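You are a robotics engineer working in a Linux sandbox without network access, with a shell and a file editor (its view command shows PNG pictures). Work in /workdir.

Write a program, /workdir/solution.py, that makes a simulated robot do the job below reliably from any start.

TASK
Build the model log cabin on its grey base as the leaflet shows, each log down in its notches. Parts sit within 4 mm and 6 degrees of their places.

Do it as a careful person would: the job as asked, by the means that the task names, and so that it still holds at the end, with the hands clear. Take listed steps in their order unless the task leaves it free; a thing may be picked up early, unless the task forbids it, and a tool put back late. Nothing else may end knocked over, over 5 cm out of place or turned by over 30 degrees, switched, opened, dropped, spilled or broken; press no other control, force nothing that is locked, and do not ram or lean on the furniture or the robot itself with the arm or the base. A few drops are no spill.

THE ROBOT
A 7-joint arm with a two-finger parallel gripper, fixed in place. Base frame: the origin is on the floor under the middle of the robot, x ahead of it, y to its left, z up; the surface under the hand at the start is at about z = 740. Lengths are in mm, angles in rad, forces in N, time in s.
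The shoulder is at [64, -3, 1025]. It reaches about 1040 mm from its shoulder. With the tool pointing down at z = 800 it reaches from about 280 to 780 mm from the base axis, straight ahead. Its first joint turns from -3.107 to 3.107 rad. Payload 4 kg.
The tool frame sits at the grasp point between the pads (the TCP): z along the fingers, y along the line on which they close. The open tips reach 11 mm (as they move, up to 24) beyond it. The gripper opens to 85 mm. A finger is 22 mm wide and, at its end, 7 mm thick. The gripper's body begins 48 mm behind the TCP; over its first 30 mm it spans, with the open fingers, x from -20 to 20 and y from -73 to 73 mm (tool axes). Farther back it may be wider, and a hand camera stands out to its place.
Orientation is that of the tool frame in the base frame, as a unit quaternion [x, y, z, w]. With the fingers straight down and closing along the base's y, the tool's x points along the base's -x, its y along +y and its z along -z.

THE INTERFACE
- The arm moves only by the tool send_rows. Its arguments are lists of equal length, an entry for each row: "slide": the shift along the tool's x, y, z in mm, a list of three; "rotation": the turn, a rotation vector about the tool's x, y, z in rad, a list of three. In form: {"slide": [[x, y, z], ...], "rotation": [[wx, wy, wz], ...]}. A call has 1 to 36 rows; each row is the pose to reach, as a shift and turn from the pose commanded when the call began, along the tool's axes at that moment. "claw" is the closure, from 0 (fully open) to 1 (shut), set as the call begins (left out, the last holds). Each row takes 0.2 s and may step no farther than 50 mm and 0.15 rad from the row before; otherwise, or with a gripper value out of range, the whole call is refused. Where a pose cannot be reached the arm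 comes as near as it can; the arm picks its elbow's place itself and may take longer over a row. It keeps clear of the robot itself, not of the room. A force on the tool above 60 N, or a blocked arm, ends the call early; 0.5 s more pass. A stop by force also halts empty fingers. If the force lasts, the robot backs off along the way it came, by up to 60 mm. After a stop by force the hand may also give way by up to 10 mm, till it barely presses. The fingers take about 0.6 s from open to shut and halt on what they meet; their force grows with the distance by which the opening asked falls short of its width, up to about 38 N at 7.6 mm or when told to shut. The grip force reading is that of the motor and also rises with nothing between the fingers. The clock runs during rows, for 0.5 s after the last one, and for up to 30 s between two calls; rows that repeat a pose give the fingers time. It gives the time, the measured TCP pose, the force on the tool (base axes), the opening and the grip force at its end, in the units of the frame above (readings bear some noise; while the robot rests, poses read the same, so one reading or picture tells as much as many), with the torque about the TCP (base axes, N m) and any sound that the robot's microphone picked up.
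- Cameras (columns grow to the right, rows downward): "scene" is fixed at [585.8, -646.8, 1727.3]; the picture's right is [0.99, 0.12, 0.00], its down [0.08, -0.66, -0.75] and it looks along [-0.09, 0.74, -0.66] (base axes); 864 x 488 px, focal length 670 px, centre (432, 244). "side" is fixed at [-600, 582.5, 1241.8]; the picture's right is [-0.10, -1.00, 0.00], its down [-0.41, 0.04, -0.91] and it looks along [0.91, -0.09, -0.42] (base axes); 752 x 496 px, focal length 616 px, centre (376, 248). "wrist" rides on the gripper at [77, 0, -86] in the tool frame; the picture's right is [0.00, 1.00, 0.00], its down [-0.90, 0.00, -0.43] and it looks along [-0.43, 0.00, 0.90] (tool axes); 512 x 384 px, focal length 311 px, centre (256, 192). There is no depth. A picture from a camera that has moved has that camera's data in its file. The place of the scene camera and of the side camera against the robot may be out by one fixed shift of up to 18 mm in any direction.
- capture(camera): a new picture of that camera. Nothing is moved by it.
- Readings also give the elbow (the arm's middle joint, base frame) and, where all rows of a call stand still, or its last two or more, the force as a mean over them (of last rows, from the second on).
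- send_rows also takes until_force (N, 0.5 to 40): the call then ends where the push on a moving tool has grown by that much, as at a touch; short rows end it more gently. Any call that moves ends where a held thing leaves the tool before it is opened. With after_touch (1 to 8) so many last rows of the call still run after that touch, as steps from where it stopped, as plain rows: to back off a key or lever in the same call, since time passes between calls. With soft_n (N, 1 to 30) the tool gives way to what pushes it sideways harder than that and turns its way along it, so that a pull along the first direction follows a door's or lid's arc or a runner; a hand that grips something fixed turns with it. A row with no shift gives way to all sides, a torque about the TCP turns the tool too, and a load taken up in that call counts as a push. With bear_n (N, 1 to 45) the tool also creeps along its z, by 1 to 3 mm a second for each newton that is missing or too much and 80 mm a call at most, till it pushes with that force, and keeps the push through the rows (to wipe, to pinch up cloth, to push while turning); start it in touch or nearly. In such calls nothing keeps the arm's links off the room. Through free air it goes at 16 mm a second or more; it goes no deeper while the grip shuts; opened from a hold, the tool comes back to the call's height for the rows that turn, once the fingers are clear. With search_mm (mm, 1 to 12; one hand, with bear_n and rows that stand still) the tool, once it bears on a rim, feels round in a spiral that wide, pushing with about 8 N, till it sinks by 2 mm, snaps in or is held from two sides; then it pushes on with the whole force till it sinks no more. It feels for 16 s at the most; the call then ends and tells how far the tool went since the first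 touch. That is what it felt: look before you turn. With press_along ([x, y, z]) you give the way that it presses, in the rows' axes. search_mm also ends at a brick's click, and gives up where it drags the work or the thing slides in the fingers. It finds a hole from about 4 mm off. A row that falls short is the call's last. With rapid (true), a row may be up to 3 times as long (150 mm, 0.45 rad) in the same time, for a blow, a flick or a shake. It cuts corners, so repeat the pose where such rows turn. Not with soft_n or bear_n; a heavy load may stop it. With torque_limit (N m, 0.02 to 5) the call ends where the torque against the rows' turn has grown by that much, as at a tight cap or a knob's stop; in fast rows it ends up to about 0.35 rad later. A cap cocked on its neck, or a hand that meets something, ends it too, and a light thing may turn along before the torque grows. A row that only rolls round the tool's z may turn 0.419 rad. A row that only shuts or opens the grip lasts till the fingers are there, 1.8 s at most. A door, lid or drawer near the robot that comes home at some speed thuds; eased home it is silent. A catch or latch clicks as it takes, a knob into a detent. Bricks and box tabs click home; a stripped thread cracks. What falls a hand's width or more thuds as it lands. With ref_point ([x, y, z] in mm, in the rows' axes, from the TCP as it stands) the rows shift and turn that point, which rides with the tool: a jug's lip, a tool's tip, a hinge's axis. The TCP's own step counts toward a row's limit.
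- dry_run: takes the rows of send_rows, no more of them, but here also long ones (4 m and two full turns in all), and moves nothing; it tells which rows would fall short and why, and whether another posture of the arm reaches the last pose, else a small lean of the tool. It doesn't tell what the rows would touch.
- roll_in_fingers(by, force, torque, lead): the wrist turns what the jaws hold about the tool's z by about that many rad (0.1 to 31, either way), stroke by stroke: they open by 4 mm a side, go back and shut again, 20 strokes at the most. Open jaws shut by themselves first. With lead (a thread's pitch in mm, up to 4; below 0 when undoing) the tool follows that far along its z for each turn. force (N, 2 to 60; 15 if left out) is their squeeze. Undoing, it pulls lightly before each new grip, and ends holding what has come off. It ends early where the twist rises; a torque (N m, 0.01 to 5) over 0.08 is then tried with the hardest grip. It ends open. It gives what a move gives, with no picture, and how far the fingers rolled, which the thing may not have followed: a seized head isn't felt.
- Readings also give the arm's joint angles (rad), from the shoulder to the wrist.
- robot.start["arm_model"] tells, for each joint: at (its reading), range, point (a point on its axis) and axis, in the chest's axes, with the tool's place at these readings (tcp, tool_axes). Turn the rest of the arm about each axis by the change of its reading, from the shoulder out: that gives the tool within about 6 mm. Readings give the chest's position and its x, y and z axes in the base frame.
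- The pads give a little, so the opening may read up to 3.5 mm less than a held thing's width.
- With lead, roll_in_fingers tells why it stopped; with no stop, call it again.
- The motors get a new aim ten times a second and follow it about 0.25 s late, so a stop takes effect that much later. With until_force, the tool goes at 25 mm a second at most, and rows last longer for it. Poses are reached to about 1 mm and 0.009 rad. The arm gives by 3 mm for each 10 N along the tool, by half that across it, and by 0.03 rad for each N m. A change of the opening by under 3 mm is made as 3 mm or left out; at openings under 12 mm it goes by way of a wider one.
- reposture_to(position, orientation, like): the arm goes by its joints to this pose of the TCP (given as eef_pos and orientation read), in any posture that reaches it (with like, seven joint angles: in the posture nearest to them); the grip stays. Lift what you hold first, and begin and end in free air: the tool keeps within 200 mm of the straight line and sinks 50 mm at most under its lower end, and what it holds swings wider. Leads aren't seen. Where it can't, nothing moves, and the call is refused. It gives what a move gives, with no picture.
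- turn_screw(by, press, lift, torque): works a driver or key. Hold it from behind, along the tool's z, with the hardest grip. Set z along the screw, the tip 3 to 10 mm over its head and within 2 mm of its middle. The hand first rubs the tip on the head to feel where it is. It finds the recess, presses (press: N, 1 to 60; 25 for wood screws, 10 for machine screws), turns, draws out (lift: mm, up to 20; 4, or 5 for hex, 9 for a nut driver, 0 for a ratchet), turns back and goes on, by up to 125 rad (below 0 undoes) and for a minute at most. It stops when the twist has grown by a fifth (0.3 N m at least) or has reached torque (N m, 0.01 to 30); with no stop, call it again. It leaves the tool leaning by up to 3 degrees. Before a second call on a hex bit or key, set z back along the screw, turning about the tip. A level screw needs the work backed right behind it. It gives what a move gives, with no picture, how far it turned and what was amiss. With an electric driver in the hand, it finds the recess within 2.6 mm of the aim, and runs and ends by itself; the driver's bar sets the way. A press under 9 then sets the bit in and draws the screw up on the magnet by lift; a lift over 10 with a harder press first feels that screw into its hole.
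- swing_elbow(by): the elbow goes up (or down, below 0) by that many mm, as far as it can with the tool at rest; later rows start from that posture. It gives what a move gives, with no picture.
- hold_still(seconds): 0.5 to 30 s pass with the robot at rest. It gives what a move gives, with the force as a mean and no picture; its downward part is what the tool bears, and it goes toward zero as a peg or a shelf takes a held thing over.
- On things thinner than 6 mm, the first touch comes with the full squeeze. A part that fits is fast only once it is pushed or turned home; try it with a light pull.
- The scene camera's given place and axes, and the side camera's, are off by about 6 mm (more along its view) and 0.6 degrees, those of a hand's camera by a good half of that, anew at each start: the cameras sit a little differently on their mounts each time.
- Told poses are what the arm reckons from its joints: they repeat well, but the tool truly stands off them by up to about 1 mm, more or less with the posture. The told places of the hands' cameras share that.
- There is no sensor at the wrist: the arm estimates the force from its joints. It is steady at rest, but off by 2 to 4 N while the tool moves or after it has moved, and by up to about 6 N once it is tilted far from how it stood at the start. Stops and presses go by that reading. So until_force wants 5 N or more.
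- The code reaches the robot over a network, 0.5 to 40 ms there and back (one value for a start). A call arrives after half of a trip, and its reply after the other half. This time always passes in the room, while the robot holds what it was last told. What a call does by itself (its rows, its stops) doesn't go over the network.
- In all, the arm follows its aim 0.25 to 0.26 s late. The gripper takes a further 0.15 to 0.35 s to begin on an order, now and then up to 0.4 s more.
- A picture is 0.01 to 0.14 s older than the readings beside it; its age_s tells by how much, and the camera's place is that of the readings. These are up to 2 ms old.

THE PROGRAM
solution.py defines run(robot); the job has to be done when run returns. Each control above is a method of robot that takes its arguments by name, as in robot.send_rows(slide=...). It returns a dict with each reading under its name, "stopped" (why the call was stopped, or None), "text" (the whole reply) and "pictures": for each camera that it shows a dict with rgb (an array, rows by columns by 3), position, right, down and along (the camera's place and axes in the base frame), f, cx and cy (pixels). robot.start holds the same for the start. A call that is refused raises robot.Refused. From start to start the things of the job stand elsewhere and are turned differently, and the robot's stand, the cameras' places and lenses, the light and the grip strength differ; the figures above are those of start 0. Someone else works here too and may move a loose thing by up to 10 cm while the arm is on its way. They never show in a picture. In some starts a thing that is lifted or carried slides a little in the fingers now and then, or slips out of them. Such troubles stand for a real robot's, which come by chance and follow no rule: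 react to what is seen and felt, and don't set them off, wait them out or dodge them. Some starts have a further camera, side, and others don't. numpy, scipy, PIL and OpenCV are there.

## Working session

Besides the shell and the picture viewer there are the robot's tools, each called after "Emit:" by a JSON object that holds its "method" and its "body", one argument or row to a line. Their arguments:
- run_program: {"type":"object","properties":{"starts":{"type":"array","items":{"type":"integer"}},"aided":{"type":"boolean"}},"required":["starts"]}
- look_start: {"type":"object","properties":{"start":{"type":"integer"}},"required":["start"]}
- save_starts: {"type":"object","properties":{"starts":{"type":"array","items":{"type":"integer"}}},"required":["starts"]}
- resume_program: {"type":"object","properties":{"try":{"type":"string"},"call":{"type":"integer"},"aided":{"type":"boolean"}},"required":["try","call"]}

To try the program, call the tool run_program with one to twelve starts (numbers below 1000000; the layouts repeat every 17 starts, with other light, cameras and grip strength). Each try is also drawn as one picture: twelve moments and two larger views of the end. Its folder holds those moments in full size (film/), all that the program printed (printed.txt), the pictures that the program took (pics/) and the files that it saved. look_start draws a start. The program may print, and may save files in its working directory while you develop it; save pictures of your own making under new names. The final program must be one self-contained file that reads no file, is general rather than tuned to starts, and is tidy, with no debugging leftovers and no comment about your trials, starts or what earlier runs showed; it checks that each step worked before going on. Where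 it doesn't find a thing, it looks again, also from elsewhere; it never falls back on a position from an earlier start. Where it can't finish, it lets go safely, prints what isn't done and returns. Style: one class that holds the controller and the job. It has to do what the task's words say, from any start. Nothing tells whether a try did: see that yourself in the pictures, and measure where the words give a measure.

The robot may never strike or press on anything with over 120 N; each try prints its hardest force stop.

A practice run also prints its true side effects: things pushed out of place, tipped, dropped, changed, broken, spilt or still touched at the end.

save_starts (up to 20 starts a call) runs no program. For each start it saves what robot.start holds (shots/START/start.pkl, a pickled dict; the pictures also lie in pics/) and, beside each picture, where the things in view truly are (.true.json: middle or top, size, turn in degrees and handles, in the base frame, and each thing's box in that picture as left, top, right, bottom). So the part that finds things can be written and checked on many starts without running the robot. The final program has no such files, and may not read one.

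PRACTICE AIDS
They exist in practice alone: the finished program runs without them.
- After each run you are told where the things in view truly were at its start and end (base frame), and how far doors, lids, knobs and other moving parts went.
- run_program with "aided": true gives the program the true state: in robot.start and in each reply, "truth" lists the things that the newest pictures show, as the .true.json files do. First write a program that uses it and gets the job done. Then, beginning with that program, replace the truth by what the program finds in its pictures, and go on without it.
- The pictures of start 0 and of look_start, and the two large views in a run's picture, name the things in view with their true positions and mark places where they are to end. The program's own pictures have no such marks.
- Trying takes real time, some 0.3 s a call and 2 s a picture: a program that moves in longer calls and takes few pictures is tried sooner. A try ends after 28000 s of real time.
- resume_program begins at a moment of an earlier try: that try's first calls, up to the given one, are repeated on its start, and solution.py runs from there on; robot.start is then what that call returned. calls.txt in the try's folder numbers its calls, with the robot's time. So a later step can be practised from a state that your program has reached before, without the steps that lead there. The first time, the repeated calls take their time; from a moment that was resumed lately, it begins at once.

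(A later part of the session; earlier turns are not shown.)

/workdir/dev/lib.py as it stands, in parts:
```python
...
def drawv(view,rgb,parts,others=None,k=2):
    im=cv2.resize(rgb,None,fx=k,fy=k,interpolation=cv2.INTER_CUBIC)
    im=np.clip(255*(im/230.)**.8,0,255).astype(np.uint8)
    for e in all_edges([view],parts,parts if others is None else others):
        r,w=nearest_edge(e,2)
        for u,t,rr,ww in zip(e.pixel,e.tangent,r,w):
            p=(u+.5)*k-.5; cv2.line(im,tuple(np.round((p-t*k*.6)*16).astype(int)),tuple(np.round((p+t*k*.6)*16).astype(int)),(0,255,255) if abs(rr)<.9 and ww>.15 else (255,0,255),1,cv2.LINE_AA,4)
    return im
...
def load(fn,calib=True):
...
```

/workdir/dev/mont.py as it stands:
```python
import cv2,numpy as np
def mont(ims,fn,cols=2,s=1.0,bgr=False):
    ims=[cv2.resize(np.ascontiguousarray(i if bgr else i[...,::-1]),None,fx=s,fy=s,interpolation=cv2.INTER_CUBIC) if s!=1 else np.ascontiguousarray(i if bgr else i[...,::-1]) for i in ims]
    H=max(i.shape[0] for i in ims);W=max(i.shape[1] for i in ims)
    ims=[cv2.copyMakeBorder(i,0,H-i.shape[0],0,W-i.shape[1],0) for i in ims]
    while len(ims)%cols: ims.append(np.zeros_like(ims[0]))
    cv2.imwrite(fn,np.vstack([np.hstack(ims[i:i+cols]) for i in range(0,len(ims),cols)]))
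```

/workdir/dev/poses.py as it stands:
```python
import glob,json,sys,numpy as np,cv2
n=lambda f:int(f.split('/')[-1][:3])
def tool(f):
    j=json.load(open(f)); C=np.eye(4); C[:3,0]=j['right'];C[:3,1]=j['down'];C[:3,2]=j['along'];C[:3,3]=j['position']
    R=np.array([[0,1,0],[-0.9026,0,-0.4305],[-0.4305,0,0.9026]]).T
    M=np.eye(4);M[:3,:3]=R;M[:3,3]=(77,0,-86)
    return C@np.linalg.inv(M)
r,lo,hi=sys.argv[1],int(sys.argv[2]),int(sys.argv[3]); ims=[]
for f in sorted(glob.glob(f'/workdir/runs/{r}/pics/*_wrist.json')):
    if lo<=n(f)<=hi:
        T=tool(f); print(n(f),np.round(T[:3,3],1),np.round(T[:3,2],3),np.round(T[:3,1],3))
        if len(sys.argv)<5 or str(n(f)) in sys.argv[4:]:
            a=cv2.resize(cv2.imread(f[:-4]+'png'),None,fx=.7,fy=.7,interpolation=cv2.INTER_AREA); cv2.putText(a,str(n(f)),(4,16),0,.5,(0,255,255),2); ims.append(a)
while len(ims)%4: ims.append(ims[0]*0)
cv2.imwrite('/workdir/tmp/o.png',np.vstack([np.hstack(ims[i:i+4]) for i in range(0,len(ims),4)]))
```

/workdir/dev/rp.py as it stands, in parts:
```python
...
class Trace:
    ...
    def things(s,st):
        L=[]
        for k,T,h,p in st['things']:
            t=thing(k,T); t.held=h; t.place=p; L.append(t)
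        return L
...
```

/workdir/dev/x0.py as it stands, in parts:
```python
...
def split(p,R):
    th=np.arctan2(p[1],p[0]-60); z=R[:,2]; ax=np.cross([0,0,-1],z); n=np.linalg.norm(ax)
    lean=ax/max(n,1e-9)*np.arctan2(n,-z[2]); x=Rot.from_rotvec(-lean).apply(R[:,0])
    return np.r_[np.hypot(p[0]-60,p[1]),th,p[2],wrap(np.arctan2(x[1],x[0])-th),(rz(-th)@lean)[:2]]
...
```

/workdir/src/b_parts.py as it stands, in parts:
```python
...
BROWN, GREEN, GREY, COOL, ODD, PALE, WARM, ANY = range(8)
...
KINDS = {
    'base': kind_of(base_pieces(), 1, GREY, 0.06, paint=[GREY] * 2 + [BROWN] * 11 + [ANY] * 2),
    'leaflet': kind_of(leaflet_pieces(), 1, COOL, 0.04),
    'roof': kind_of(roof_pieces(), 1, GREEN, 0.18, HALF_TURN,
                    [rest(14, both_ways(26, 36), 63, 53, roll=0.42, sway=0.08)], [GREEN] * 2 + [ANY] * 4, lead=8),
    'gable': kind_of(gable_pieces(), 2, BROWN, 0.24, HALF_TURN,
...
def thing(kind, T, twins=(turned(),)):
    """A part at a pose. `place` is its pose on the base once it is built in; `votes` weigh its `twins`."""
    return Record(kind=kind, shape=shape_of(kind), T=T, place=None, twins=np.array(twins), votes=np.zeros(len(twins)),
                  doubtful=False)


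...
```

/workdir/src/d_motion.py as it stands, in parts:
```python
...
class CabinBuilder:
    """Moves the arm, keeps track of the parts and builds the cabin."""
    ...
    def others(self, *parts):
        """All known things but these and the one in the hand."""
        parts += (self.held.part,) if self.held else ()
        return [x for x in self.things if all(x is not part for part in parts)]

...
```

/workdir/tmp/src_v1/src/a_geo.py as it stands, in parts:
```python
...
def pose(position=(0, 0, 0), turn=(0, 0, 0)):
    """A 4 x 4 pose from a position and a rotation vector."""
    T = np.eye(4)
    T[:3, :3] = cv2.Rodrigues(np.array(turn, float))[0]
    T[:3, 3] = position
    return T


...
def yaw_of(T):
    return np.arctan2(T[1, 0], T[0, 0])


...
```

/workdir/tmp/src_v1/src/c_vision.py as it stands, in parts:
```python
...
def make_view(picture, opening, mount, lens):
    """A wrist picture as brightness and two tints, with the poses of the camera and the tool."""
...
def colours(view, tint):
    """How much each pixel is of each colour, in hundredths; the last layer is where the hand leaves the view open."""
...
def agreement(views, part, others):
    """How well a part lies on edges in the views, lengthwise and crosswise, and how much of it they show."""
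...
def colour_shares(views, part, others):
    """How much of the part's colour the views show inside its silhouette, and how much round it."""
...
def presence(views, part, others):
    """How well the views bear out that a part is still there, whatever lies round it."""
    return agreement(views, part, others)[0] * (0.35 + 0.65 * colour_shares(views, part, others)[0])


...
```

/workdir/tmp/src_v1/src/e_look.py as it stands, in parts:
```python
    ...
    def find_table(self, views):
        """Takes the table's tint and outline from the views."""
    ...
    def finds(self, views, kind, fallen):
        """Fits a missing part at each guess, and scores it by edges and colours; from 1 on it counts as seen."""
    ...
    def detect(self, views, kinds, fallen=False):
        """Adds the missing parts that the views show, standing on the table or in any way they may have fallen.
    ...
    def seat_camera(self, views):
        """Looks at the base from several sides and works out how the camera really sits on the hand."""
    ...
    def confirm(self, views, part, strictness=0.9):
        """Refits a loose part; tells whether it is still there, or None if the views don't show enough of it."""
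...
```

View /workdir/runs/037_start348/film.png

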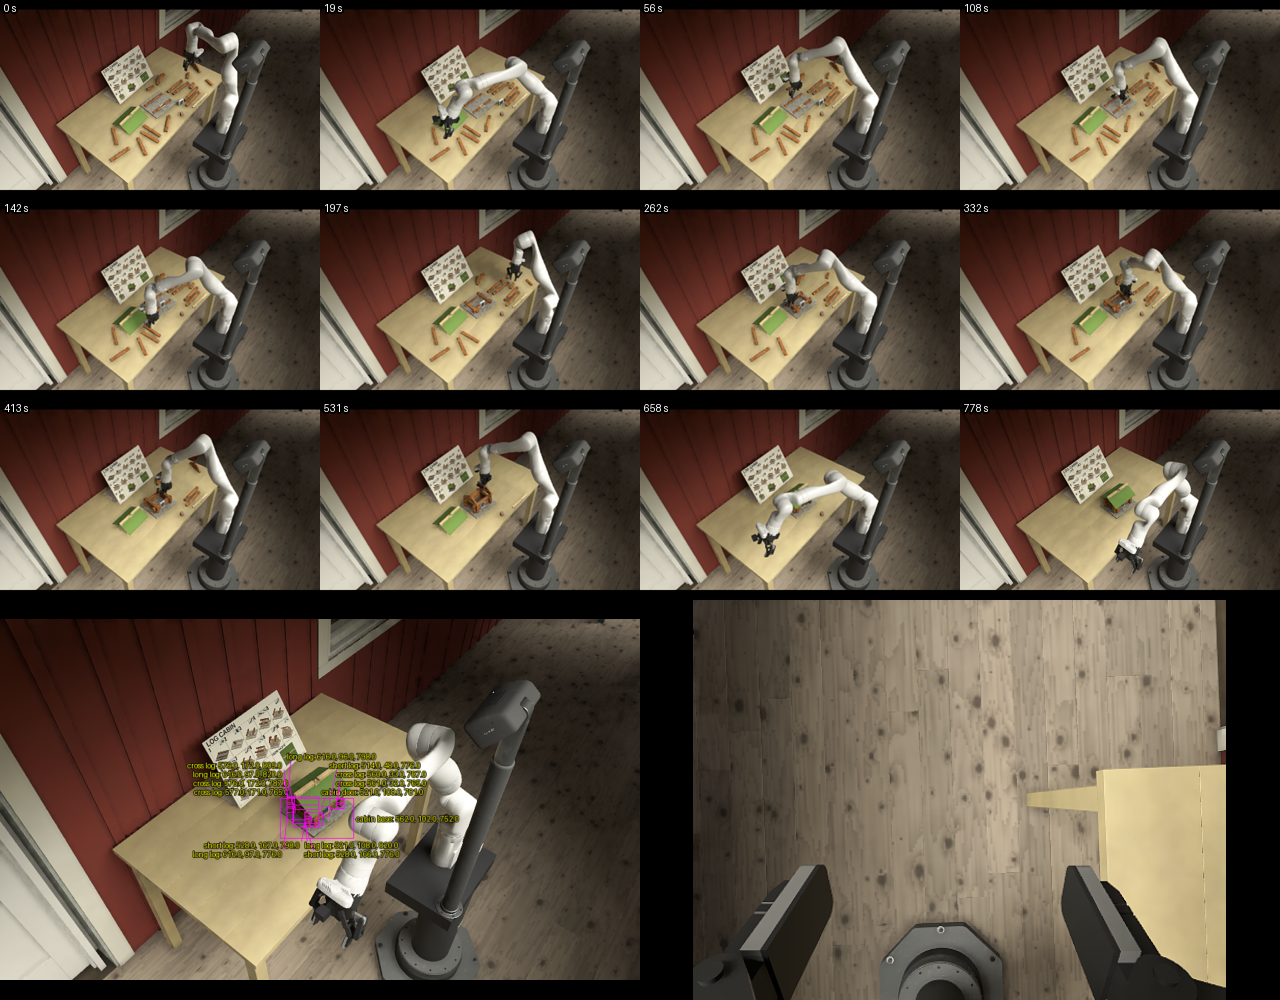

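```bash
cd /workdir/dev && python poses.py 037_start348 400 433 406 408 410 412 414 416 418 420 429 431 433 | head -20; cat ../src/c_vision.py
```

```text
401 [571.  128.2 944.6] [-0.005 -0.003 -1.   ] [ 0.994 -0.112 -0.005]
404 [570.8 127.6 922.3] [-0.005 -0.003 -1.   ] [ 0.994 -0.112 -0.005]
406 [571.3 128.1 913.2] [-0.002 -0.002 -1.   ] [ 0.994 -0.113 -0.002]
409 [570.5 127.8 982.1] [-0.001 -0.002 -1.   ] [ 0.994 -0.113 -0.001]
411 [371.   73.  852.4] [-0.184  0.071 -0.98 ] [-0.378 -0.926  0.004]
414 [382.7  85.6 919.3] [ 0.087  0.024 -0.996] [ 0.253 -0.968 -0.002]
416 [373.2  17.8 908.9] [ 0.146  0.399 -0.905] [ 0.204 -0.907 -0.367]
418 [398.6  89.8 915.6] [-0.004  0.002 -1.   ] [ 0.259 -0.966 -0.003]
420 [339.7 140.4 909.7] [ 0.328 -0.273 -0.904] [ 0.274 -0.889  0.368]
425 [ 234.4  426.4 1058.5] [ 0.095  0.227 -0.969] [ 0.925 -0.381  0.001]
427 [ 342.4  363.7 1058.8] [ 0.149  0.197 -0.969] [ 0.791 -0.612 -0.003]
429 [ 429.3  276.4 1058. ] [ 0.195  0.15  -0.969] [ 0.601 -0.799 -0.003]
431 [ 489.7  168.3 1058.2] [ 0.226  0.094 -0.97 ] [ 0.368 -0.93  -0.004]
433 [ 519.    46.6 1058.1] [ 0.243  0.031 -0.97 ] [ 0.104 -0.994 -0.005]


# ---------------------------------------------------------------- pictures

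def told_pose(picture):
    axes = np.column_stack([picture['right'], picture['down'], picture['along']])
    return pose(picture['position'], Rotation.from_matrix(axes).as_rotvec())


def make_view(picture, opening, mount, lens):
    """A wrist picture as brightness and two tints, with the poses of the camera and the tool."""
    told = told_pose(picture) @ mount
    tones = np.log(cv2.GaussianBlur(np.asarray(picture['rgb'], np.float32), (0, 0), 0.6) + 10)
    red, green, blue = cv2.split(tones)
    view = Record(told=told, f=picture['f'], centre=np.array([picture['cx'], picture['cy']]) - 0.5,
                  image=cv2.merge([(red + green + blue) / 3, 2.5 * (red - green), 1.5 * (green - blue)]),
                  hand=Record(shape=hand_shape(round(opening), 2.0), T=told @ inv(MOUNT)))
    set_lens(view, lens)
    return view


def set_lens(view, lens):
    """Puts a view's camera at its true seat, and marks where the fingers leave the view open."""
    view.eye, view.open = view.told @ lens, np.ones(view.image.shape[:2], np.uint8)
    for piece in view.hand.shape.pieces[:8]:
        outline = project(view, apply(inv(MOUNT @ lens), piece))
        cv2.fillConvexPoly(view.open, cv2.convexHull(outline.astype(np.int32)), 0)


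def project(view, points):
    """Pixels of points that are given in the camera's frame."""
    return view.f * points[..., :2] / np.maximum(points[..., 2:], 1.0) + view.centre


def table_tint(views):
    """The commonest yellowish tint in the pictures."""
    tints = np.vstack([view.image[::4, ::4, 1:][view.open[::4, ::4] > 0] for view in views])
    tints = tints[tints[:, 1] > np.percentile(tints[:, 1], 50)]
    tint = np.median(tints, axis=0)
    for width in (0.3, 0.2, 0.1, 0.1):
        tint = tints[norm(tints - tint) < width].mean(0)
    return tint


def colours(view, tint):
    """How much each pixel is of each colour, in hundredths; the last layer is where the hand leaves the view open."""
    image = cv2.GaussianBlur(view.image, (0, 0), 0.8)
    light, tints = image[..., 0], image[..., 1:] - tint.astype(np.float32)
    warm = ramp(tints[..., 1], -0.14, -0.06)
    for width in (0.3, 0.2):
        plain = ramp(-norm(tints), -width, -width / 2) * view.open
        tints -= cv2.blur(tints * plain[..., None], (91, 91)) / (cv2.blur(plain, (91, 91)) + 0.05)[..., None]
    red, yellow = cv2.split(tints)
    brown = ramp(red, 0.25, 0.55) * ramp(yellow, -0.45, -0.25)
    green = ramp(-red, 0.25, 0.55) * ramp(yellow, -0.3, -0.1)
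    cool = ramp(-yellow, 0.12, 0.3) * ramp(-red, -0.7, -0.4)
    plain = ramp(-np.abs(red - 0.05), -0.35, -0.2) * ramp(yellow, -0.3, -0.15)
    wide = np.ones((int(7000 / max(view.eye[2, 3] - TABLE, 150)),) * 2)
    around = cv2.dilate(cv2.erode(cv2.blur(light, (5, 5)) * (plain > 0.3), wide), wide, iterations=3)
    pale = plain * ramp(light - np.where(around > 0, around, np.percentile(around, 70) - 0.15), -0.01, 0.08)
    grey, odd = cool * ramp(red, -1.0, -0.7), ramp(norm(tints), 0.08, 0.22)
    layers = [brown, green, grey, cool, odd, pale, warm, np.ones_like(light)]
    return np.array([(100 * layer + 0.5).astype(np.uint8) * view.open for layer in layers])


def silhouette(view, parts, colour=None):
    """Where the parts lie in a view, or only their pieces of one colour."""
    mask = np.zeros(view.open.shape, np.uint8)
    for part in parts:
        A = inv(view.eye) @ part.T
        for piece, paint in zip(part.shape.pieces, KINDS[part.kind].paint):
            seen = apply(A, piece)
            if colour in (None, paint) and seen[:, 2].min() > 10:
                cv2.fillConvexPoly(mask, cv2.convexHull((8 * project(view, seen)).astype(np.int32)), 1, shift=3)
    return mask


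def unexplained(view, known):
    """The pixels that are in open view and that no known thing accounts for."""
    explained = np.zeros_like(view.open)
    for colour in {paint for part in known for paint in KINDS[part.kind].paint}:
        explained |= cv2.dilate(silhouette(view, known, colour), np.ones((3, 3))) & (view.colours[colour] > 10)
    return view.open > cv2.dilate(explained, np.ones((3, 3)))


def make_plan(views, known, level):
    """A grid over what the views show, with the heights of the known things and the pixels that they leave."""
    eyes = np.array([view.eye[:2, 3] for view in views])
    plan = Record(views=views, masks=[unexplained(view, known) for view in views], corner=eyes.min(0) - 420,
                  step=2.0, level=level, size=np.ptp(eyes, axis=0).astype(int) // 2 + 420)
    relief = np.zeros(plan.size[::-1], np.float32)
    for part in known:
        if part.kind != 'leaflet':
            points = apply(part.T, cloud_of(part.kind))
            cells = np.clip(((points[:, :2] - plan.corner) / plan.step).round().astype(int), 0, plan.size - 1)
            np.maximum.at(relief, (cells[:, 1], cells[:, 0]), points[:, 2] - level)
    plan.relief = cv2.morphologyEx(relief, cv2.MORPH_CLOSE, np.ones((3, 3)))
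    return plan


def plan_view(plan, colour, height):
    """Where on a level plane the views show a colour (1), another one (-1) or nothing (0)."""
    plane = np.array([[plan.step, 0, plan.corner[0]], [0, plan.step, plan.corner[1]],
                      [0, 0, plan.level + height], [0, 0, 1]])
    total = np.zeros((*plan.size[::-1], 2), np.uint16)
    for view, mask in zip(plan.views, plan.masks):
        optics = np.array([[view.f, 0, view.centre[0]], [0, view.f, view.centre[1]], [0, 0, 1]])
        total += cv2.warpPerspective(cv2.merge(view.colours[[colour, ANY]] * mask), optics @ inv(view.eye)[:3] @ plane,
                                     plan.size.tolist(), flags=cv2.INTER_LINEAR | cv2.WARP_INVERSE_MAP)
    shown, seen = cv2.split(total.astype(np.float32))
    return (2 * shown - seen) / (seen + 70)


def probes(kind, lying):
    """Points (x, y, z, colour, weight) that tell a part at rest by its colour, on it and round it."""
    shape, colour = shape_of(kind), KINDS[kind].colour
    if kind == 'leaflet':
        groups = [(box(np.arange(-200, 201, 25), [y], [2 * y]), colour, 1 / 3) for y in (10, 20, 30)]
        groups += [(box([s * 225], (10,), (20,)), colour, -0.2) for s in (1, -1)]
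        groups += [(box(np.arange(-200, 201, 25), (-10,), (0,)), colour, -0.6)]
    else:
        low, high = (f(apply(lying, shape.corners), axis=0) for f in (np.min, np.max))
        inset = np.minimum(4, (high - low) / 3)
        xs, ys = (np.linspace(low[i] + inset[i], high[i] - inset[i], int(np.clip((high - low)[i] / 8, 3, 9)))
                  for i in (0, 1))
        columns = box(xs, ys, np.arange(high[2], 0, -1.0) - 0.5).reshape(len(xs) * len(ys), -1, 3)
        inside = depth(shape, apply(inv(lying), columns)) > 0
        tops = columns[np.arange(len(columns)), inside.argmax(1)][inside.any(1)]
        z = [tops[:, 2].min()]
        groups = [(np.vstack([tops, tops * (1, 1, 0.5)]) if colour == ODD else tops, colour, 1.0)]
        for i, s in itertools.product((0, 1), (0, 1)):
            out = [(low[i] - 4, high[i] + 4)[s]]
            side = box(xs, out, z) if i else box(out, ys, z)
            groups += [(side, colour, -0.3)] + [(side, ODD, -0.1)] * (colour == PALE)
    return np.vstack([np.c_[points, np.full((len(points), 2), (c, w / len(points)))] for points, c, w in groups])


def settle(kind, lying, yaw, plan, cells):
    """How a part would come to lie on the known things if dropped over each cell: tilts, and lifts for each."""
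    under = apply(lying, shape_of(kind).wire)
    centre, slim = under.mean(0), np.ptp(under[:, 1]) < 30
    under = under[under[:, 2] <= centre[2]]
    under = under[np.argsort(under[:, 0])[::1 + len(under) // 40]]
    pitches = both_ways(0, 0.08, 0.16, 0.26, 0.38, 0.52, 0.7, 0.9)
    turns = [turned(z=yaw) @ turned(roll, pitch) for pitch in pitches
             for roll in ((0,) if slim else both_ways(0, 0.2, 0.45, 0.75)) if not roll or pitch in pitches[::2]]
    lifts = []
    for turn in turns:
        points = apply(turn, under).astype(np.float32)
        offsets = (points[:, :2] / plan.step).round().astype(int) @ (1, plan.size[0])
        lifts.append((plan.relief.take(cells + offsets[:, None], mode='clip') - points[:, 2:]).max(0))
    heights = np.array(lifts) + [[apply(turn, centre)[2]] for turn in turns]
    return turns, np.where(heights < heights.min(0) + 2.5, lifts, np.nan)


def candidates(kind, turn, plan, outline, fallen):
    """Yields poses within an outline at which a plan's colours suit a part, standing or fallen; the best first."""
    lying = resting(kind, turn, 0)
    points = probes(kind, lying)
    size = np.ptp(points[:, :2], axis=0)
    shades, shade = np.unique(points[:, 3].astype(int), return_inverse=True)
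    layers = int((points[:, 2].max() + fallen * (plan.relief.max() + 30)) / 8) + 2
    maps = np.array([(100 * plan_view(plan, colour, 8 * layer)).round().astype(np.int8)
                     for colour in shades for layer in range(layers)])
    area = np.zeros(maps[0].shape, np.uint8)
    cv2.fillConvexPoly(area, ((outline - plan.corner) / plan.step).astype(np.int32), 1)
    stride = int(np.clip(size.min() / 14, 1 + fallen, 3))
    likely = cv2.dilate(np.uint8(maps[shade[0] * layers:][:layers].max(0) > 5), np.ones((stride * 3,) * 2))
    seeds = np.argwhere((likely & area)[::stride, ::stride])[:, ::-1] * stride
    cells = seeds @ (1, plan.size[0])
    period = PI if any(apart(turn @ A @ inv(turn), turned(z=PI))[1] < 0.1 for A in KINDS[kind].alike) else 2 * PI
    yaws = np.arange(0, period, min(0.2, 1.5 * stride * plan.step / norm(points[:, :2]).max()))
    scores = np.zeros((len(yaws), len(seeds)), np.float32)
    poses, settled = np.zeros((*scores.shape, 2), np.float16), []
    for i, yaw in enumerate(yaws):
        turns, lifts = settle(kind, lying, yaw, plan, cells) if fallen else ([turned(z=yaw)], np.zeros((1, len(cells))))
        settled.append(turns)
        for k, lift in enumerate(lifts):
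            use, moved = np.flatnonzero(np.isfinite(lift)), apply(turns[k], points[:, :3])
            layer = np.clip((moved[:, 2] + (lift[use, None] if fallen else 0)) / 8 + 0.5, 0, layers - 1).astype(int)
            offsets = (moved[:, :2] / plan.step).round().astype(int) @ (1, plan.size[0])
            score = maps.take(cells[use, None] + offsets + (shade * layers + layer) * maps[0].size, mode='clip')
            score = score @ (points[:, 4] / 100).astype(np.float32)
            better = use[score > scores[i, use]]
            scores[i, use] = np.maximum(scores[i, use], score)
            poses[i, better] = np.c_[np.full(len(better), k), lift[better]]
    while scores.size and scores.max() > 0.1:
        i, j = np.unravel_index(scores.argmax(), scores.shape)
        k, lift = map(float, poses[i, j])
        yield flat(*(plan.corner + seeds[j] * plan.step), plan.level + lift) @ settled[i][int(k)] @ lying
        along, across = apply(turned(z=-yaws[i]), np.c_[seeds - seeds[j], seeds[:, 0]] * plan.step).T[:2]
        near = (0.1, 0.25, 0.2) if fallen else (0.4, 0.5, 0.8)
        scores[np.ix_(np.abs(wrap(yaws - yaws[i], period)) < near[2],
                      (np.abs(along) < near[0] * size[0]) & (np.abs(across) < near[1] * size[1]))] = 0


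# ---------------------------------------------------------------- edges

def visible_edges(view, part, others):
    """Points on a part's edges that a view should show, and how their pixels follow a shift of the points."""
    shape, A = part.shape, inv(view.eye) @ part.T
    seen = apply(A, shape.points)
    pixel = project(view, seen)
    index = np.flatnonzero((seen[:, 2] > 20) & (np.abs(pixel - view.centre) < view.centre - 4).all(1))
    if not any(other is view.hand for other in others):
        index = index[view.open[pixel[index, 1].astype(int), pixel[index, 0].astype(int)] > 0]
    eye, ray = view.eye[:3, 3], part.T[:3, 3] - view.eye[:3, 3]
    for other in [part] + [x for x in others if x is not part]:
        off = other.T[:3, 3] - eye
        if len(index) and norm(off - ray * np.clip(off @ ray / (ray @ ray), 0, 1)) < shape.radius + other.shape.radius:
            into = inv(other.T)
            index = index[~hidden(other.shape, apply(into, eye), apply(into @ part.T, shape.points[index]))]
    seen, pixel = seen[index], pixel[index]
    tangent = project(view, seen + shape.along[index] @ A[:3, :3].T) - pixel
    length = norm(tangent) + 1e-9
    tangent /= length[:, None]
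    normal = np.c_[-tangent[:, 1], tangent[:, 0]]
    sides = project(view, seen[:, None] + shape.sides[index] @ A[:3, :3].T) - pixel[:, None]
    sides = (sides * normal[:, None]).sum(2)
    outline = sides[:, 0] * sides[:, 1] > 0
    keep = (length > 0.3 * view.f / seen[:, 2]) & (outline | (np.abs(sides).min(1) > 2.5))
    rate = np.c_[normal, -(normal * seen[:, :2]).sum(1) / seen[:, 2]] * view.f / seen[:, 2:]
    return Record(view=view, pixel=pixel[keep], tangent=tangent[keep], normal=normal[keep], outline=outline[keep],
                  point=apply(view.eye, seen[keep]), rate=rate[keep] @ view.eye[:3, :3].T)


def all_edges(views, parts, others):
    found = [visible_edges(view, part, others) for view in views for part in parts]
    return [edges for edges in found if len(edges.pixel)]


def jacobian(edges, frame):
    """Pixels across the edges for each unit of a twist that is given in a frame."""
    rate = edges.rate @ frame[:3, :3]
    return np.c_[rate, np.cross(apply(inv(frame), edges.point), rate)]


def strength(edges, reach):
    """How strong an edge of the right direction is, from 0 to 1, at half pixels across each point."""
    offsets = np.arange(-reach - 1, reach + 1.01, 0.5)
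    across = edges.pixel[:, None] + edges.normal[:, None] * offsets[:, None]
    before, at, after = (cv2.remap(edges.view.image, (across + k * edges.tangent[:, None]).astype(np.float32), None,
                                   cv2.INTER_LINEAR, borderMode=cv2.BORDER_REPLICATE) for k in (-1.5, 0, 1.5))
    mean = (before + at + after) / 3
    step = norm(mean[:, 4:] - mean[:, :-4])
    clean = np.maximum(step - norm((after - before)[:, 2:-2]) * 2 / 3, 0)
    return step, clean / (clean + 0.15)


def nearest_edge(edges, reach):
    """The offset in pixels from each point to the likeliest edge in the picture, and that edge's strength."""
    step, power = strength(edges, reach + 0.5)
    a, b, c = step[:, :-2], step[:, 1:-1], step[:, 2:]
    offsets = np.arange(-reach, reach + 0.01, 0.5)
    power = np.where((b >= a) & (b > c), power[:, 1:-1], 0)
    best = np.arange(len(power)), (power * np.exp(-0.5 * (offsets / (0.6 * reach)) ** 2)).argmax(1)
    return offsets[best[1]] + 0.25 * (a - c)[best] / np.minimum((a - 2 * b + c)[best], -1e-6), power[best]


def shift(parts, frame, change):
    """Moves parts together by a twist that is given in a frame."""
    motion = frame @ untwist(change) @ inv(frame)
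    for part in parts:
        part.T = motion @ part.T


def best_twist(score, spread):
    """The twist within about the spread that scores best, by a search that narrows."""
    random, best = np.random.default_rng(0), np.zeros((1, 6))
    for scale, keep in ((1, 40), (0.4, 20), (0.15, 8), (0.06, 1)):
        steps = random.normal(size=(1200, 6)) * spread * scale
        tries = np.vstack([best, np.repeat(best, len(steps) // len(best), 0) + steps])
        best = tries[np.argsort(-score(tries) * (1 - 0.01 * ((tries / spread) ** 2).sum(1)))[:keep]]
    return best[0]


def onto_edges(found, jacobians, spread):
    """The twist within about the spread that lays most points on edges."""
    J = np.vstack(jacobians).astype(np.float32)
    reach = int(np.clip(2.5 * np.percentile(norm(J * spread), 90), 3, 45))
    power = np.vstack([strength(edges, reach)[1] * (1 + edges.outline[:, None]) for edges in found])
    power = cv2.GaussianBlur(power.astype(np.float32), (7, 1), 1.2)
    power = np.pad(np.maximum(power - power.mean(1, keepdims=True), 0), ((0, 0), (1, 1)))
    rate = np.abs(J[:, :3]) / norm(J[:, :3])[:, None]
    weight = (rate ** 2 / ((rate ** 2).sum(0) + 8) ** 0.7).sum(1)
    use = np.random.default_rng(0).permutation(len(J))[:500]
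    J, power, weight = J[use], power[use], weight[use]

    def score(tries):
        column = np.clip(2 * (tries.astype(np.float32) @ J.T + reach) + 1.5, 0, power.shape[1] - 1).astype(int)
        return power[np.arange(len(J)), column] @ weight

    return best_twist(score, spread)


def onto_colour(views, part):
    """Moves a part whose colour is its own alone, in any way, till it covers most of that colour in the views."""
    sort = KINDS[part.kind]
    pieces = np.array([piece for piece, paint in zip(sort.pieces, sort.paint) if paint == sort.colour])
    maps = [cv2.resize(view.colours[sort.colour] / 50 - view.open * 0.8, None, fx=0.25, fy=0.25,
                       interpolation=cv2.INTER_AREA) for view in views]

    def covered(shown, outlines):
        mask = np.zeros(shown.shape, np.uint8)
        for outline in outlines.astype(np.int32):
            cv2.fillConvexPoly(mask, cv2.convexHull(outline), 1, shift=2)
        return shown[mask > 0].sum()

    def score(tries):
        moved = pieces @ Rotation.from_rotvec(-tries[:, 3:]).as_matrix()[:, None] + tries[:, None, None, :3]
        return np.sum([[covered(shown, outlines) for outlines in project(view, apply(inv(view.eye) @ part.T, moved))]
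                       for view, shown in zip(views, maps)], axis=0)

    part.T = part.T @ untwist(best_twist(score, np.array([25, 25, 25, 0.3, 0.3, 0.3])))


def normal_equations(edges, J, reach):
    """The robust least-squares terms that draw points to the edges nearest to them."""
    offset, power = nearest_edge(edges, reach)
    weight = 0.5 * power * (power > 0.15) / (1 + (4 * offset / reach) ** 2) ** 2
    return J.T @ (J * weight[:, None]), J.T @ (weight * offset)


def fit(views, parts, others, spread, frame=None, rounds=1):
    """Moves parts as one body onto their edges, by about the spread: a twist in the frame, or the first part's.

    So many rounds of search come before the fine fit. Returns how firmly the edges fix each way of moving.
    """
    frame = parts[0].T if frame is None else frame
    spread, start, H = np.maximum(spread, 1e-6), parts[0].T, np.zeros((6, 6))
    for reach in [0] * rounds + [3] + [2] * 6:
        found = all_edges(views, parts, others)
        if not found:
            break
        jacobians = [jacobian(edges, frame) for edges in found]
        if reach:
            H, b = (sum(x) for x in zip(*(normal_equations(e, J, reach) for e, J in zip(found, jacobians))))
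            so_far = twist(inv(frame) @ parts[0].T @ inv(start) @ frame)
            change = np.linalg.solve(H + np.diag(spread ** -2), b - so_far / spread ** 2)
            shift(parts, frame, 1.3 * change)
            if reach == 2 and norm(change * (1, 1, 1, 80, 80, 80)) < 0.05:
                break
        else:
            shift(parts, frame, onto_edges(found, jacobians, spread))
    return H


def refit(views, parts, others, narrow, wide, frame):
    """Fits parts close to where they are thought to be, or farther off where the edges clearly say so."""
    start, results = [part.T for part in parts], []
    for spread, rounds, bonus in ((narrow, 0, 0.06), (wide, 2, 0)):
        for part, T in zip(parts, start):
            part.T = T
        fit(views, parts, others, np.array(spread), frame, rounds)
        results.append((evidence(views, parts, others, 0.25 - bonus), [part.T for part in parts]))
    for part, T in zip(parts, max(results, key=lambda result: result[0])[1]):
        part.T = T


def agreement(views, part, others):
    """How well a part lies on edges in the views, lengthwise and crosswise, and how much of it they show."""
    hits, total = np.zeros(3), np.zeros(3)
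    for edges in all_edges(views, [part], others):
        offset, power = nearest_edge(edges, 2)
        rate = edges.rate @ part.T[:3, :3]
        weight = (rate / norm(rate)[:, None]) ** 4 * (1 + edges.outline[:, None])
        hits += (power * np.exp(-0.5 * (offset / 0.9) ** 2)) @ weight
        total += weight.sum(0)
    share = total / (total + 6)
    return np.exp(share @ np.log(hits / (total + 1e-9) + 0.02) / (share.sum() + 1e-9)) * (total.sum() > 0), total.sum()


def evidence(views, parts, others, usual=0.25):
    """How much of the parts' edges the views show, beyond what is usual by chance."""
    total = 0.0
    for edges in all_edges(views, parts, others):
        offset, power = nearest_edge(edges, 2)
        total += (power * np.exp(-0.5 * (offset / 0.9) ** 2) - usual).sum()
    return total


def outdone(views, part, others):
    """Whether the edges show a log of another kind, with one end at the same place, better than a brown part."""
    for kind, end in itertools.product(('cross log', 'long log'), (1, -1)):
        if kind != part.kind and KINDS[part.kind].colour == BROWN:
            longer = shape_of(kind).corners[:, 0].max() - part.shape.corners[:, 0].max()
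            rival = thing(kind, part.T @ pose((end * longer, 0, 0)))
            fit(views, [rival], others, play(kind, 1), rounds=0)
            if evidence(views, [rival], others) > evidence(views, [part], others):
                return True
    return False


def colour_shares(views, part, others):
    """How much of the part's colour the views show inside its silhouette, and how much round it."""
    sums, cross = np.zeros((2, 2)), np.ones((3, 3))
    near = [x for x in others if norm(x.T[:2, 3] - part.T[:2, 3]) < part.shape.radius + x.shape.radius + 50]
    for view in views:
        mask = silhouette(view, [part])
        if mask.any():
            free, colour = unexplained(view, near), view.colours[KINDS[part.kind].colour]
            inner = cv2.erode(mask, cross) > 0
            outer = cv2.dilate(mask, cross, iterations=5) > cv2.dilate(mask, cross)
            sums += [(colour[area & free].sum() / 100, (area & free).sum()) for area in (inner, outer)]
    return (sums[:, 0] + 0.5 * 20) / (sums[:, 1] + 20)


def contrast(views, part, others):
    return np.subtract(*colour_shares(views, part, others))


def presence(views, part, others):
    """How well the views bear out that a part is still there, whatever lies round it."""
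    return agreement(views, part, others)[0] * (0.35 + 0.65 * colour_shares(views, part, others)[0])


def traces(lost, turn, plan, others):
    """The poses round a lost part's last one where edges suit it best, as colour tells little among its like."""
    kind, found = lost.kind, []
    lying, spots = resting(kind, turned(z=-yaw_of(turn)) @ turn, 0), box(*[both_ways(0, 18, 36)] * 2) + lost.T[:2, 3]
    cells = ((spots - plan.corner) / plan.step).round().astype(int) @ (1, plan.size[0])
    for yaw in both_ways(0, 0.3):
        turns, lifts = settle(kind, lying, yaw_of(lost.T) + yaw, plan, cells)
        for spot, lift, k in zip(spots, lifts.T, np.isfinite(lifts).argmax(0)):
            part = thing(kind, flat(*spot, plan.level + lift[k]) @ turns[k] @ lying)
            fit(plan.views, [part], others, play(kind, 8), rounds=2)
            if gap(part.shape, part.T, others) > -5 and all(apart(part.T, T)[0] > 3 for _, T in found):
                found.append((agreement(plan.views, part, others)[0], part.T))
    return [T for _, T in sorted(found, key=lambda pair: -pair[0])[:5]]


def calibrate(views, base, lens):
    """The camera's true seat against its told one, from several views of the base; moves the base to suit."""
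    sights = []
    for view in views:
        seen = thing('base', base.T)
        H = fit([view], [seen], [], np.array([5, 5, 6, 0.015, 0.015, 0.015]), rounds=2)
        if agreement([view], seen, [])[1] > 150:
            wobble = np.diag([0.3, 0.3, 0.3, 0.001, 0.001, 0.001]) ** 2
            weight = np.linalg.cholesky(inv(inv(H + 1e-6 * np.eye(6)) + wobble)).T
            sights.append((view.told, inv(view.eye) @ seen.T, weight))
    level = flat(*base.T[:2, 3], TABLE, yaw_of(base.T))
    prior = np.array([4, 4, 12, 0.01, 0.01, 0.01, 30, 30, 0.7, 0.001, 0.001, 0.2])

    def misfit(x):
        return np.concatenate([weight @ twist(inv(told @ untwist(x[:6]) @ seen) @ level @ untwist(x[6:]))
                               for told, seen, weight in sights] + [x / prior])

    x = least_squares(misfit, np.r_[twist(lens), np.zeros(6)], x_scale=prior, loss='cauchy', f_scale=2.5).x
    base.T = flat(*(level @ untwist(x[6:]))[:3, 3], yaw_of(level) + x[11])
    return untwist(x[:6])
```

View /workdir/tmp/o.png

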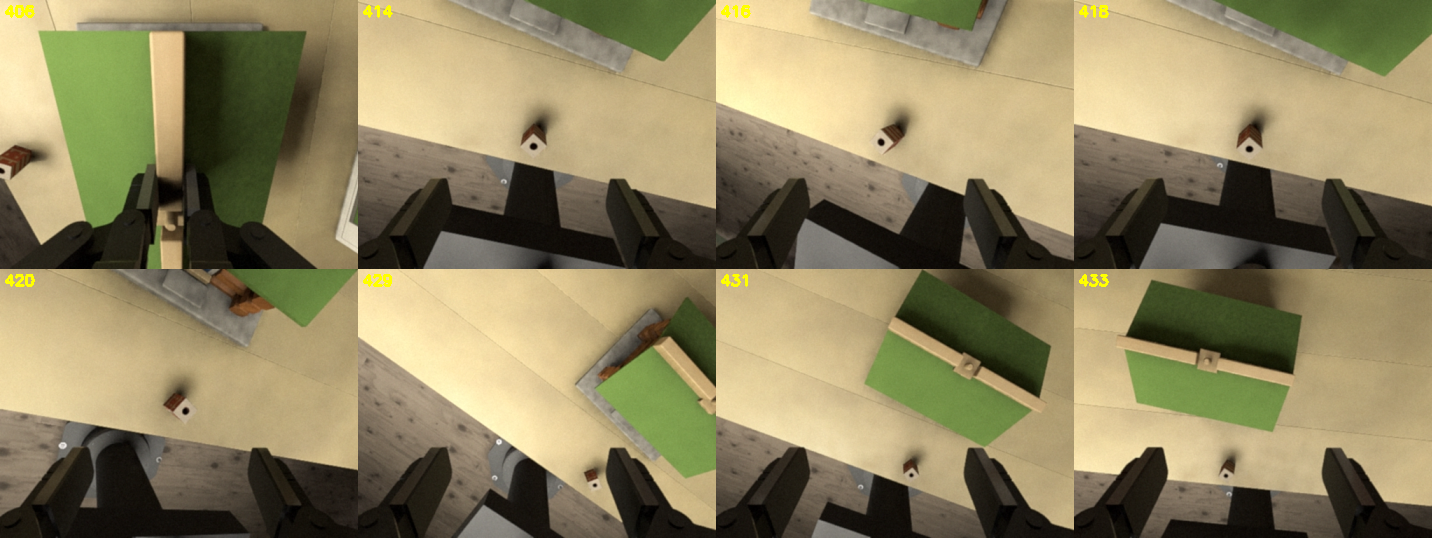

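```bash
cd /workdir/dev && cat dbg.py | head -60; cat rp.py | head -60; cat t46.py | head -50; ls ../runs/037_start348/pics | head -12; ls ../shots | tr '\n' ' '
```

```text
import pickle, time, sys, traceback
np.set_printoptions(suppress=True, precision=2, linewidth=200)
class Spy:
    def __init__(s, r): s.r=r; s.start=r.start; s.Refused=r.Refused; s.n=0; s.log=[]
    def __getattr__(s, name):
        def call(**k):
            o=getattr(s.r,name)(**k); s.n+=1; s.log.append((name,k,o)); return o
        return call
class Dbg(CabinBuilder):
    f=None
    def out(self,*a):
        if Dbg.f is None: Dbg.f=open('log.txt','w'); Dbg.t0=time.time(); Dbg.states=[]
        print(f'{self.robot.n} {time.time()-Dbg.t0:.0f}s',*[round(float(x),2) if isinstance(x,(float,np.floating)) else x for x in a],file=Dbg.f,flush=True)
    def judge(self, views, part):
        others = self.others(part)
        return agreement(views, part, others)[0] * max(contrast(views, part, others), 0)
    def state(self,tag):
        import copy
        Dbg.states.append(dict(n=self.robot.n,tag=tag,lens=self.lens,mount=self.mount,tint=self.tint,level=self.level,outline=self.outline,opening=self.reading['opening'],bearings=self.bearings,
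            things=[(x.kind,x.T,bool(self.held) and x is self.held.part,x.place) for x in self.things],seat=self.held.seat if self.held else None,width=self.held.width if self.held else None,
            slots=[(next((i for i,x in enumerate(self.things) if x is s.part),None),getattr(s,'meant',None)) for s in self.slots]))
    def note(self,tag,*a):
        a=[x.kind if hasattr(x,'kind') else (x*[1,1,1,57.3,57.3,57.3] if isinstance(x,np.ndarray) and x.shape==(6,) else x) for x in a]
        self.out(tag,*a); self.state(tag)
    def send(self, poses, opening=None, touching=False, **k):
        r=super().send(poses, opening, touching, **k); e=twist(inv(poses[-1])@self.tool())*[1,1,1,57.3,57.3,57.3]
        if r or norm(e[:3])>2.5 or opening==0: self.out('   send',r and r[:45],'err',e,'F',self.reading['ft_force'],'open',self.reading['opening'])
        snd=[l for l in self.reading['text'].splitlines() if 'sound' in l or 'heard' in l]
        if snd: self.out('   ',*snd)
        return r
    def confirm(self,views,part,*a):
        T=part.T; r=super().confirm(views,part,*a)
        if r is False or r and (apart(T,part.T)[0]>1.5 or apart(T,part.T)[1]>.05): self.note(' confirm',part,r,part.T[:3,3],twist(inv(T)@part.T),self.judge(views,part))
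        return r
    def search(self,views):
        self.note('SEARCH',len(views),[k for k in KINDS if self.missing(k)]); super().search(views); self.note('searched',[k for k in KINDS if self.missing(k)])
    def forget(self,part):
        self.note('FORGET',part,part.T[:3,3]); super().forget(part)
    def raise_elbow(self):
        n=self.robot.n; e=self.reading['elbow'][2]; T=self.tool(); super().raise_elbow()
        if self.robot.n>n: self.out('  elbow',e,self.reading['elbow'][2],self.posture(self.aim).height,apart(T,self.tool())[0],self.reading['stopped'])
    def work_on(self,slot):
        try: super().work_on(slot)
        except Exception:
            self.out(traceback.format_exc()); raise
    def find_missing(self):
        try: super().find_missing()
        except Exception:
            self.out(traceback.format_exc()); raise
    def put_aside(self,slot):
        self.note('ASIDE'); return super().put_aside(slot)
    def inspect(self):
        self.note('INSPECT'); return super().inspect()
    def shove(self,part):
        self.note('SHOVE'); return super().shove(part)
def run(robot):
    spy=Spy(robot); b=Dbg(spy); b.out('start')
    try: b.build()
from lib import *
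class Trace:
    def __init__(s,run):
        s.start,s.log,s.states=pickle.load(open(sorted(glob.glob(f'/workdir/runs/{run}*/trace.pkl'))[0],'rb'))
    def state(s,n,tag=None,first=False):
        c=[x for x in s.states if x['n']<=n and (tag is None or x['tag'].strip()==tag)]
        if first: c=[x for x in c if x['n']==c[-1]['n']]; return c[0]
        return c[-1]
    def reading(s,n):
        for name,k,o in s.log[:n][::-1]:
            if 'opening' in o and name!='capture': return o
        return s.start
    def view(s,n,st=None):
        st=st or s.state(n); name,k,o=s.log[n-1]; assert name=='capture',name
        p=o['pictures']['wrist']; v=make_view(p,s.reading(n)['opening'],st.get('mount',np.eye(4)),st['lens']); v.rgb=p['rgb']; v.colours=colours(v,st['tint']); return v
    def things(s,st):
        L=[]
        for k,T,h,p in st['things']:
            t=thing(k,T); t.held=h; t.place=p; L.append(t)
        return L
    def builder(s,n,st=None):
        st=st or s.state(n); b=CabinBuilder(Record(start=s.start)); b.lens,b.tint,b.level,b.outline=st['lens'],st['tint'],st['level'],st['outline']
        b.things=s.things(st); b.base=next(x for x in b.things if x.kind=='base'); b.reading=s.reading(n); b.aim=b.tool()
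        h=[x for x in b.things if x.held]
        if h: b.held=Record(part=h[0],seat=st['seat'],taken=st['seat'],width=st.get('width') or 22)
        b.bearings=st.get('bearings')
        for sl,(i,m) in zip(b.slots,st.get('slots',[])): sl.part=None if i is None else b.things[i]; sl.meant=m
        return b
    def draw(s,n,k=1.25,st=None):
        st=st or s.state(n); v=s.view(n,st); L=s.things(st)
        im=drawv(v,v.rgb,L,L,k); cv2.putText(im,str(n),(5,18),0,.6,(255,255,0),2); return im
if __name__=='__main__':
    t=Trace(sys.argv[1]); ims=[t.draw(int(n),float(sys.argv[2])) for n in sys.argv[3:]]
    c=2 if len(ims)>1 else 1
    while len(ims)%c: ims.append(ims[0]*0)
    cv2.imwrite('/workdir/tmp/o.png',np.vstack([np.hstack(ims[i:i+c]) for i in range(0,len(ims),c)])[...,::-1])
from rp import *
from multiprocessing import Pool
def one(run):
    t=Trace(run); st=[s for s in t.states if s['tag']=='tried']; n0=st[0]['n']; st=[s for s in st if s['n']>n0][0]; n=st['n']
    b=t.builder(n,st); b.things=[b.base]; out=[]; t0=time.time()
    views=[t.view(i,st) for i in range(2,n+1) if t.log[i-1][0]=='capture' and 'wrist' in t.log[i-1][2]['pictures']]
    b.find_table(views)
    b.note=lambda *a: out.append(a)
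    b.detect(views,KINDS)
    T=[x for x in truth(int(run.split('start')[1])) if 'log' in x['name'] or 'door' in x['name']]
    far=max(min([norm(np.array(x['centre'][:2])-y.T[:2,3]) for y in b.things if y.kind in x['name']] or [999]) for x in T)
    low={}
    for a in out:
        if a[0]=='found': low[a[1].kind]=min(low.get(a[1].kind,9),a[2])
    return f"{run} {len(b.things)} far {far:.1f} t {time.time()-t0:.0f} "+' '.join(f"{k[:4]} {v:.1f}" for k,v in low.items())
if __name__=='__main__':
    [print(r,flush=True) for r in Pool(2).imap(one,sys.argv[1:])]
000_scene.json
000_scene.png
000_side.json
000_side.png
000_wrist.json
000_wrist.png
001_scene.json
001_scene.png
005_wrist.json
005_wrist.png
007_wrist.json
007_wrist.png
0 1 10 11 12 13 14 15 16 17 18 19 2 20 21 22 23 24 25 26 27 28 29 3 30 31 32 33 34 35 36 4 5 6 7 8 9 
```

```bash
cd /workdir/dev && cat lib.py | head -40; cat > off.py <<'E'
# offline replay of a plain run from its saved pictures
from lib import *
import json
class Off:
    def __init__(s,run):
        s.F={int(f.split('/')[-1][:3]):f for f in glob.glob(f'/workdir/runs/{run}/pics/*_wrist.json')}
        start=pickle.load(open('/workdir/shots/0/start.pkl','rb')); s.b=b=CabinBuilder(Record(start=start))
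        p=s.pic(0); b.mount=pose((0,0,0)); s.notes=[]
        b.note=lambda *a: s.notes.append(a)
    def pic(s,n):
        p={k:np.array(v) if isinstance(v,list) else v for k,v in json.load(open(s.F[n])).items()}; p['rgb']=cv2.imread(s.F[n][:-4]+'png')[...,::-1].copy(); return p
    def view(s,n,opening=85):
        p=s.pic(n); v=make_view(p,opening,s.b.mount,s.b.lens); v.rgb=p['rgb']
        if s.b.tint is not None: v.colours=colours(v,s.b.tint)
        return v
    def stock(s):
        b=s.b; N=sorted(s.F)[1:]; z=[s.pic(n)['position'][2] for n in N[:30]]
        k=next(i for i,h in enumerate(z) if h<1075); far,close=N[:k],N[k:k+5]; s.after=N[k+5:]
        views=[s.view(n) for n in far]; b.find_table(views); b.detect(views,('base','leaflet','roof'))
        b.base=next(x for x in b.things if x.kind=='base'); it=iter(close)
        b.look_from=lambda ways:[s.view(next(it))]
        views+=b.seat_camera(views); b.find_table(views); b.things,b.base.place=[b.base],np.eye(4); s.notes.clear(); b.detect(views,KINDS); s.views=views
        return far,close
E
cat > t60.py <<'E'
from off import *
o=Off('037_start348'); print(o.stock()); b=o.b
for a in o.notes:
    if a[0]=='found': print(a[1].kind,round(a[2],2),a[3].round(1),a[1].doubtful)
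ch=[x for x in b.things if x.kind=='chimney'][0]
b.things=[b.base,ch]+[x for x in b.things if x.kind=='leaflet']
for sl in b.slots[:-1]:
    t=thing(sl.kind,b.base.T@sl.place); t.place=sl.place; sl.part=t; b.things.append(t)
v=o.view(411,32); print('confirm',b.confirm([v],ch,.9),agreement([v],ch,b.others(ch)),presence([v],ch,b.others(ch)),ch.T[:3,3],yaw_of(ch.T))
ims=[drawv(v,v.rgb,[ch],b.things,1.5)]
b.things.remove(ch) if 0 else None; b.things=b.others(ch)
for N in ((414,416,418,420),[n for n in o.F if 425<=n<=478]):
    V=[o.view(n) for n in N]; f=sorted(b.finds(V,'chimney',True),key=lambda f:-f.rank)[:4]
    for x in f: print(round(x.score,2),x.part.T[:3,3].round(1),x.part.T[2,:3].round(2),round(yaw_of(x.part.T),2),np.round(agreement(x.views,x.part,b.things),2),np.round(colour_shares(x.views,x.part,b.things),2))
    if len(N)==4: ims+=[drawv(V[0],V[0].rgb,[f[0].part],b.things,1.5),cv2.resize(cv2.merge([V[0].colours[ODD]*2]*3),None,fx=1.5,fy=1.5),cv2.resize(cv2.merge([v.colours[ODD]*2]*3),None,fx=1.5,fy=1.5)]
cv2.imwrite('/workdir/tmp/o.png',np.vstack([np.hstack(ims[:2]),np.hstack(ims[2:])])[...,::-1])
E
python t60.py
```

```text
import os; os.environ["OMP_NUM_THREADS"]=os.environ["OPENBLAS_NUM_THREADS"]="1"
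import sys,pickle,time,json,glob; sys.path.insert(0,'/workdir/dev')
open('/workdir/tmp/_all.py','w').write(''.join(open(f).read() for f in sorted(glob.glob('/workdir/src/[a-y]_*.py'))))
exec(compile(open('/workdir/tmp/_all.py').read(),'/workdir/tmp/_all.py','exec'))
from mont import mont
cv2.setNumThreads(0); np.set_printoptions(suppress=True,precision=2,linewidth=170)
def drawv(view,rgb,parts,others=None,k=2):
    im=cv2.resize(rgb,None,fx=k,fy=k,interpolation=cv2.INTER_CUBIC)
    im=np.clip(255*(im/230.)**.8,0,255).astype(np.uint8)
    for e in all_edges([view],parts,parts if others is None else others):
        r,w=nearest_edge(e,2)
        for u,t,rr,ww in zip(e.pixel,e.tangent,r,w):
            p=(u+.5)*k-.5; cv2.line(im,tuple(np.round((p-t*k*.6)*16).astype(int)),tuple(np.round((p+t*k*.6)*16).astype(int)),(0,255,255) if abs(rr)<.9 and ww>.15 else (255,0,255),1,cv2.LINE_AA,4)
    return im
def truth(k):
    T={}
    for f in glob.glob(f'/workdir/shots/{k%17}/pics/*.true.json'):
        for t in json.load(open(f))['things']: T[(t['name'],tuple(t['centre']))]=t
    return list(T.values())
def load(fn,calib=True):
    pics,n,start=pickle.load(open(fn,'rb'))[:3]
    b=CabinBuilder(Record(start=start)); A=[make_view(p,o,np.eye(4)) for p,o in pics]
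    for v,(p,o) in zip(A,pics): v.rgb=p['rgb']
    V=A[:n]; b.find_table(V); b.detect(V,('base','leaflet','roof')); close=A[n:n+5]
    for v in close: v.colours=colours(v,b.tint)
    b.base=b.things[0]
    useful = close + sorted(V, key=lambda view: norm(view.eye[:2, 3] - b.base.T[:2, 3]))[:5]
    for _ in range(3):
        b.lens=calibrate(useful,b.base,b.lens)
        for v in A: v.eye=v.told@b.lens
        if calib>1: print(twist(b.lens)*[1,1,1,1e3,1e3,1e3],b.base.T[:3,3],np.array([agreement([v],b.base,[])[0] for v in useful]))
    b.level=b.base.T[2,3]; b.things=[b.base]
    return b,V,close
([5, 7, 9, 11, 14, 16, 18, 20, 23, 25, 27, 30, 32, 34, 37, 39], [42, 44, 47, 49, 52])
leaflet 2.05 [802.9  77.2 739. ] False
roof 2.78 [628.3 354.1 739.6] False
gable 2.1 [ 577.7 -445.6  750.4] False
gable 1.89 [ 725.8 -131.5  750.3] False
long log 1.75 [ 577.9 -140.1  750. ] False
long log 1.51 [ 380.9 -111.7  750.1] False
long log 1.53 [ 422.1 -150.5  750. ] False
cross log 1.92 [389.2 210.  750.2] False
cross log 1.98 [416.3 381.8 750.2] False
cross log 1.97 [409.7 473.1 750. ] False
cross log 1.95 [438.1 332.4 750. ] False
cross log 1.9 [483.  608.3 750.4] False
cross log 1.95 [613.7 528.3 750. ] False
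short log 2.11 [726.2   4.8 750.1] False
short log 2.06 [ 567.  -315.5  750. ] False
short log 1.84 [ 374.8 -354.8  750.3] False
short log 1.83 [ 469.2 -231.9  750. ] False
long log 1.47 [ 525.  -149.   750.1] True
beam 1.8 [ 322.9 -131.3  745. ] False
door 1.73 [425.7  -9.7 766.1] False
chimney 1.51 [355.3  77.4 759. ] False
confirm True (np.float64(0.4751599881858664), np.float64(101.99426072318106)) 0.3488150074233644 [355.73  78.49 758.99] 1.0505503824075264
0.68 [364.9  74.  753.5] [-1.    0.01 -0.04] -0.63 [  0.26 281.03] [0.54 0.06]
0.67 [364.9  73.8 753.3] [-1.    0.02 -0.03] -1.01 [  0.25 277.93] [0.54 0.07]
0.64 [352.   70.3 754.2] [-1.   -0.01  0.05] 0.86 [  0.25 268.66] [0.53 0.07]
0.64 [352.9  70.  754.7] [-1.   -0.05  0.05] 0.28 [  0.25 322.64] [0.53 0.07]
1.03 [365.2  73.2 759.5] [ 0.58 -0.07  0.81] 2.67 [  0.31 193.6 ] [0.65 0.05]
0.96 [364.7  73.4 753.5] [-1.   -0.06  0.02] 1.31 [  0.33 283.63] [0.54 0.02]
0.92 [363.9  72.4 751. ] [-1.    0.05 -0.01] -1.93 [  0.32 257.23] [0.54 0.03]
0.92 [363.7  72.6 750.6] [-1.    0.05  0.01] -2.21 [  0.32 257.79] [0.54 0.02]
```

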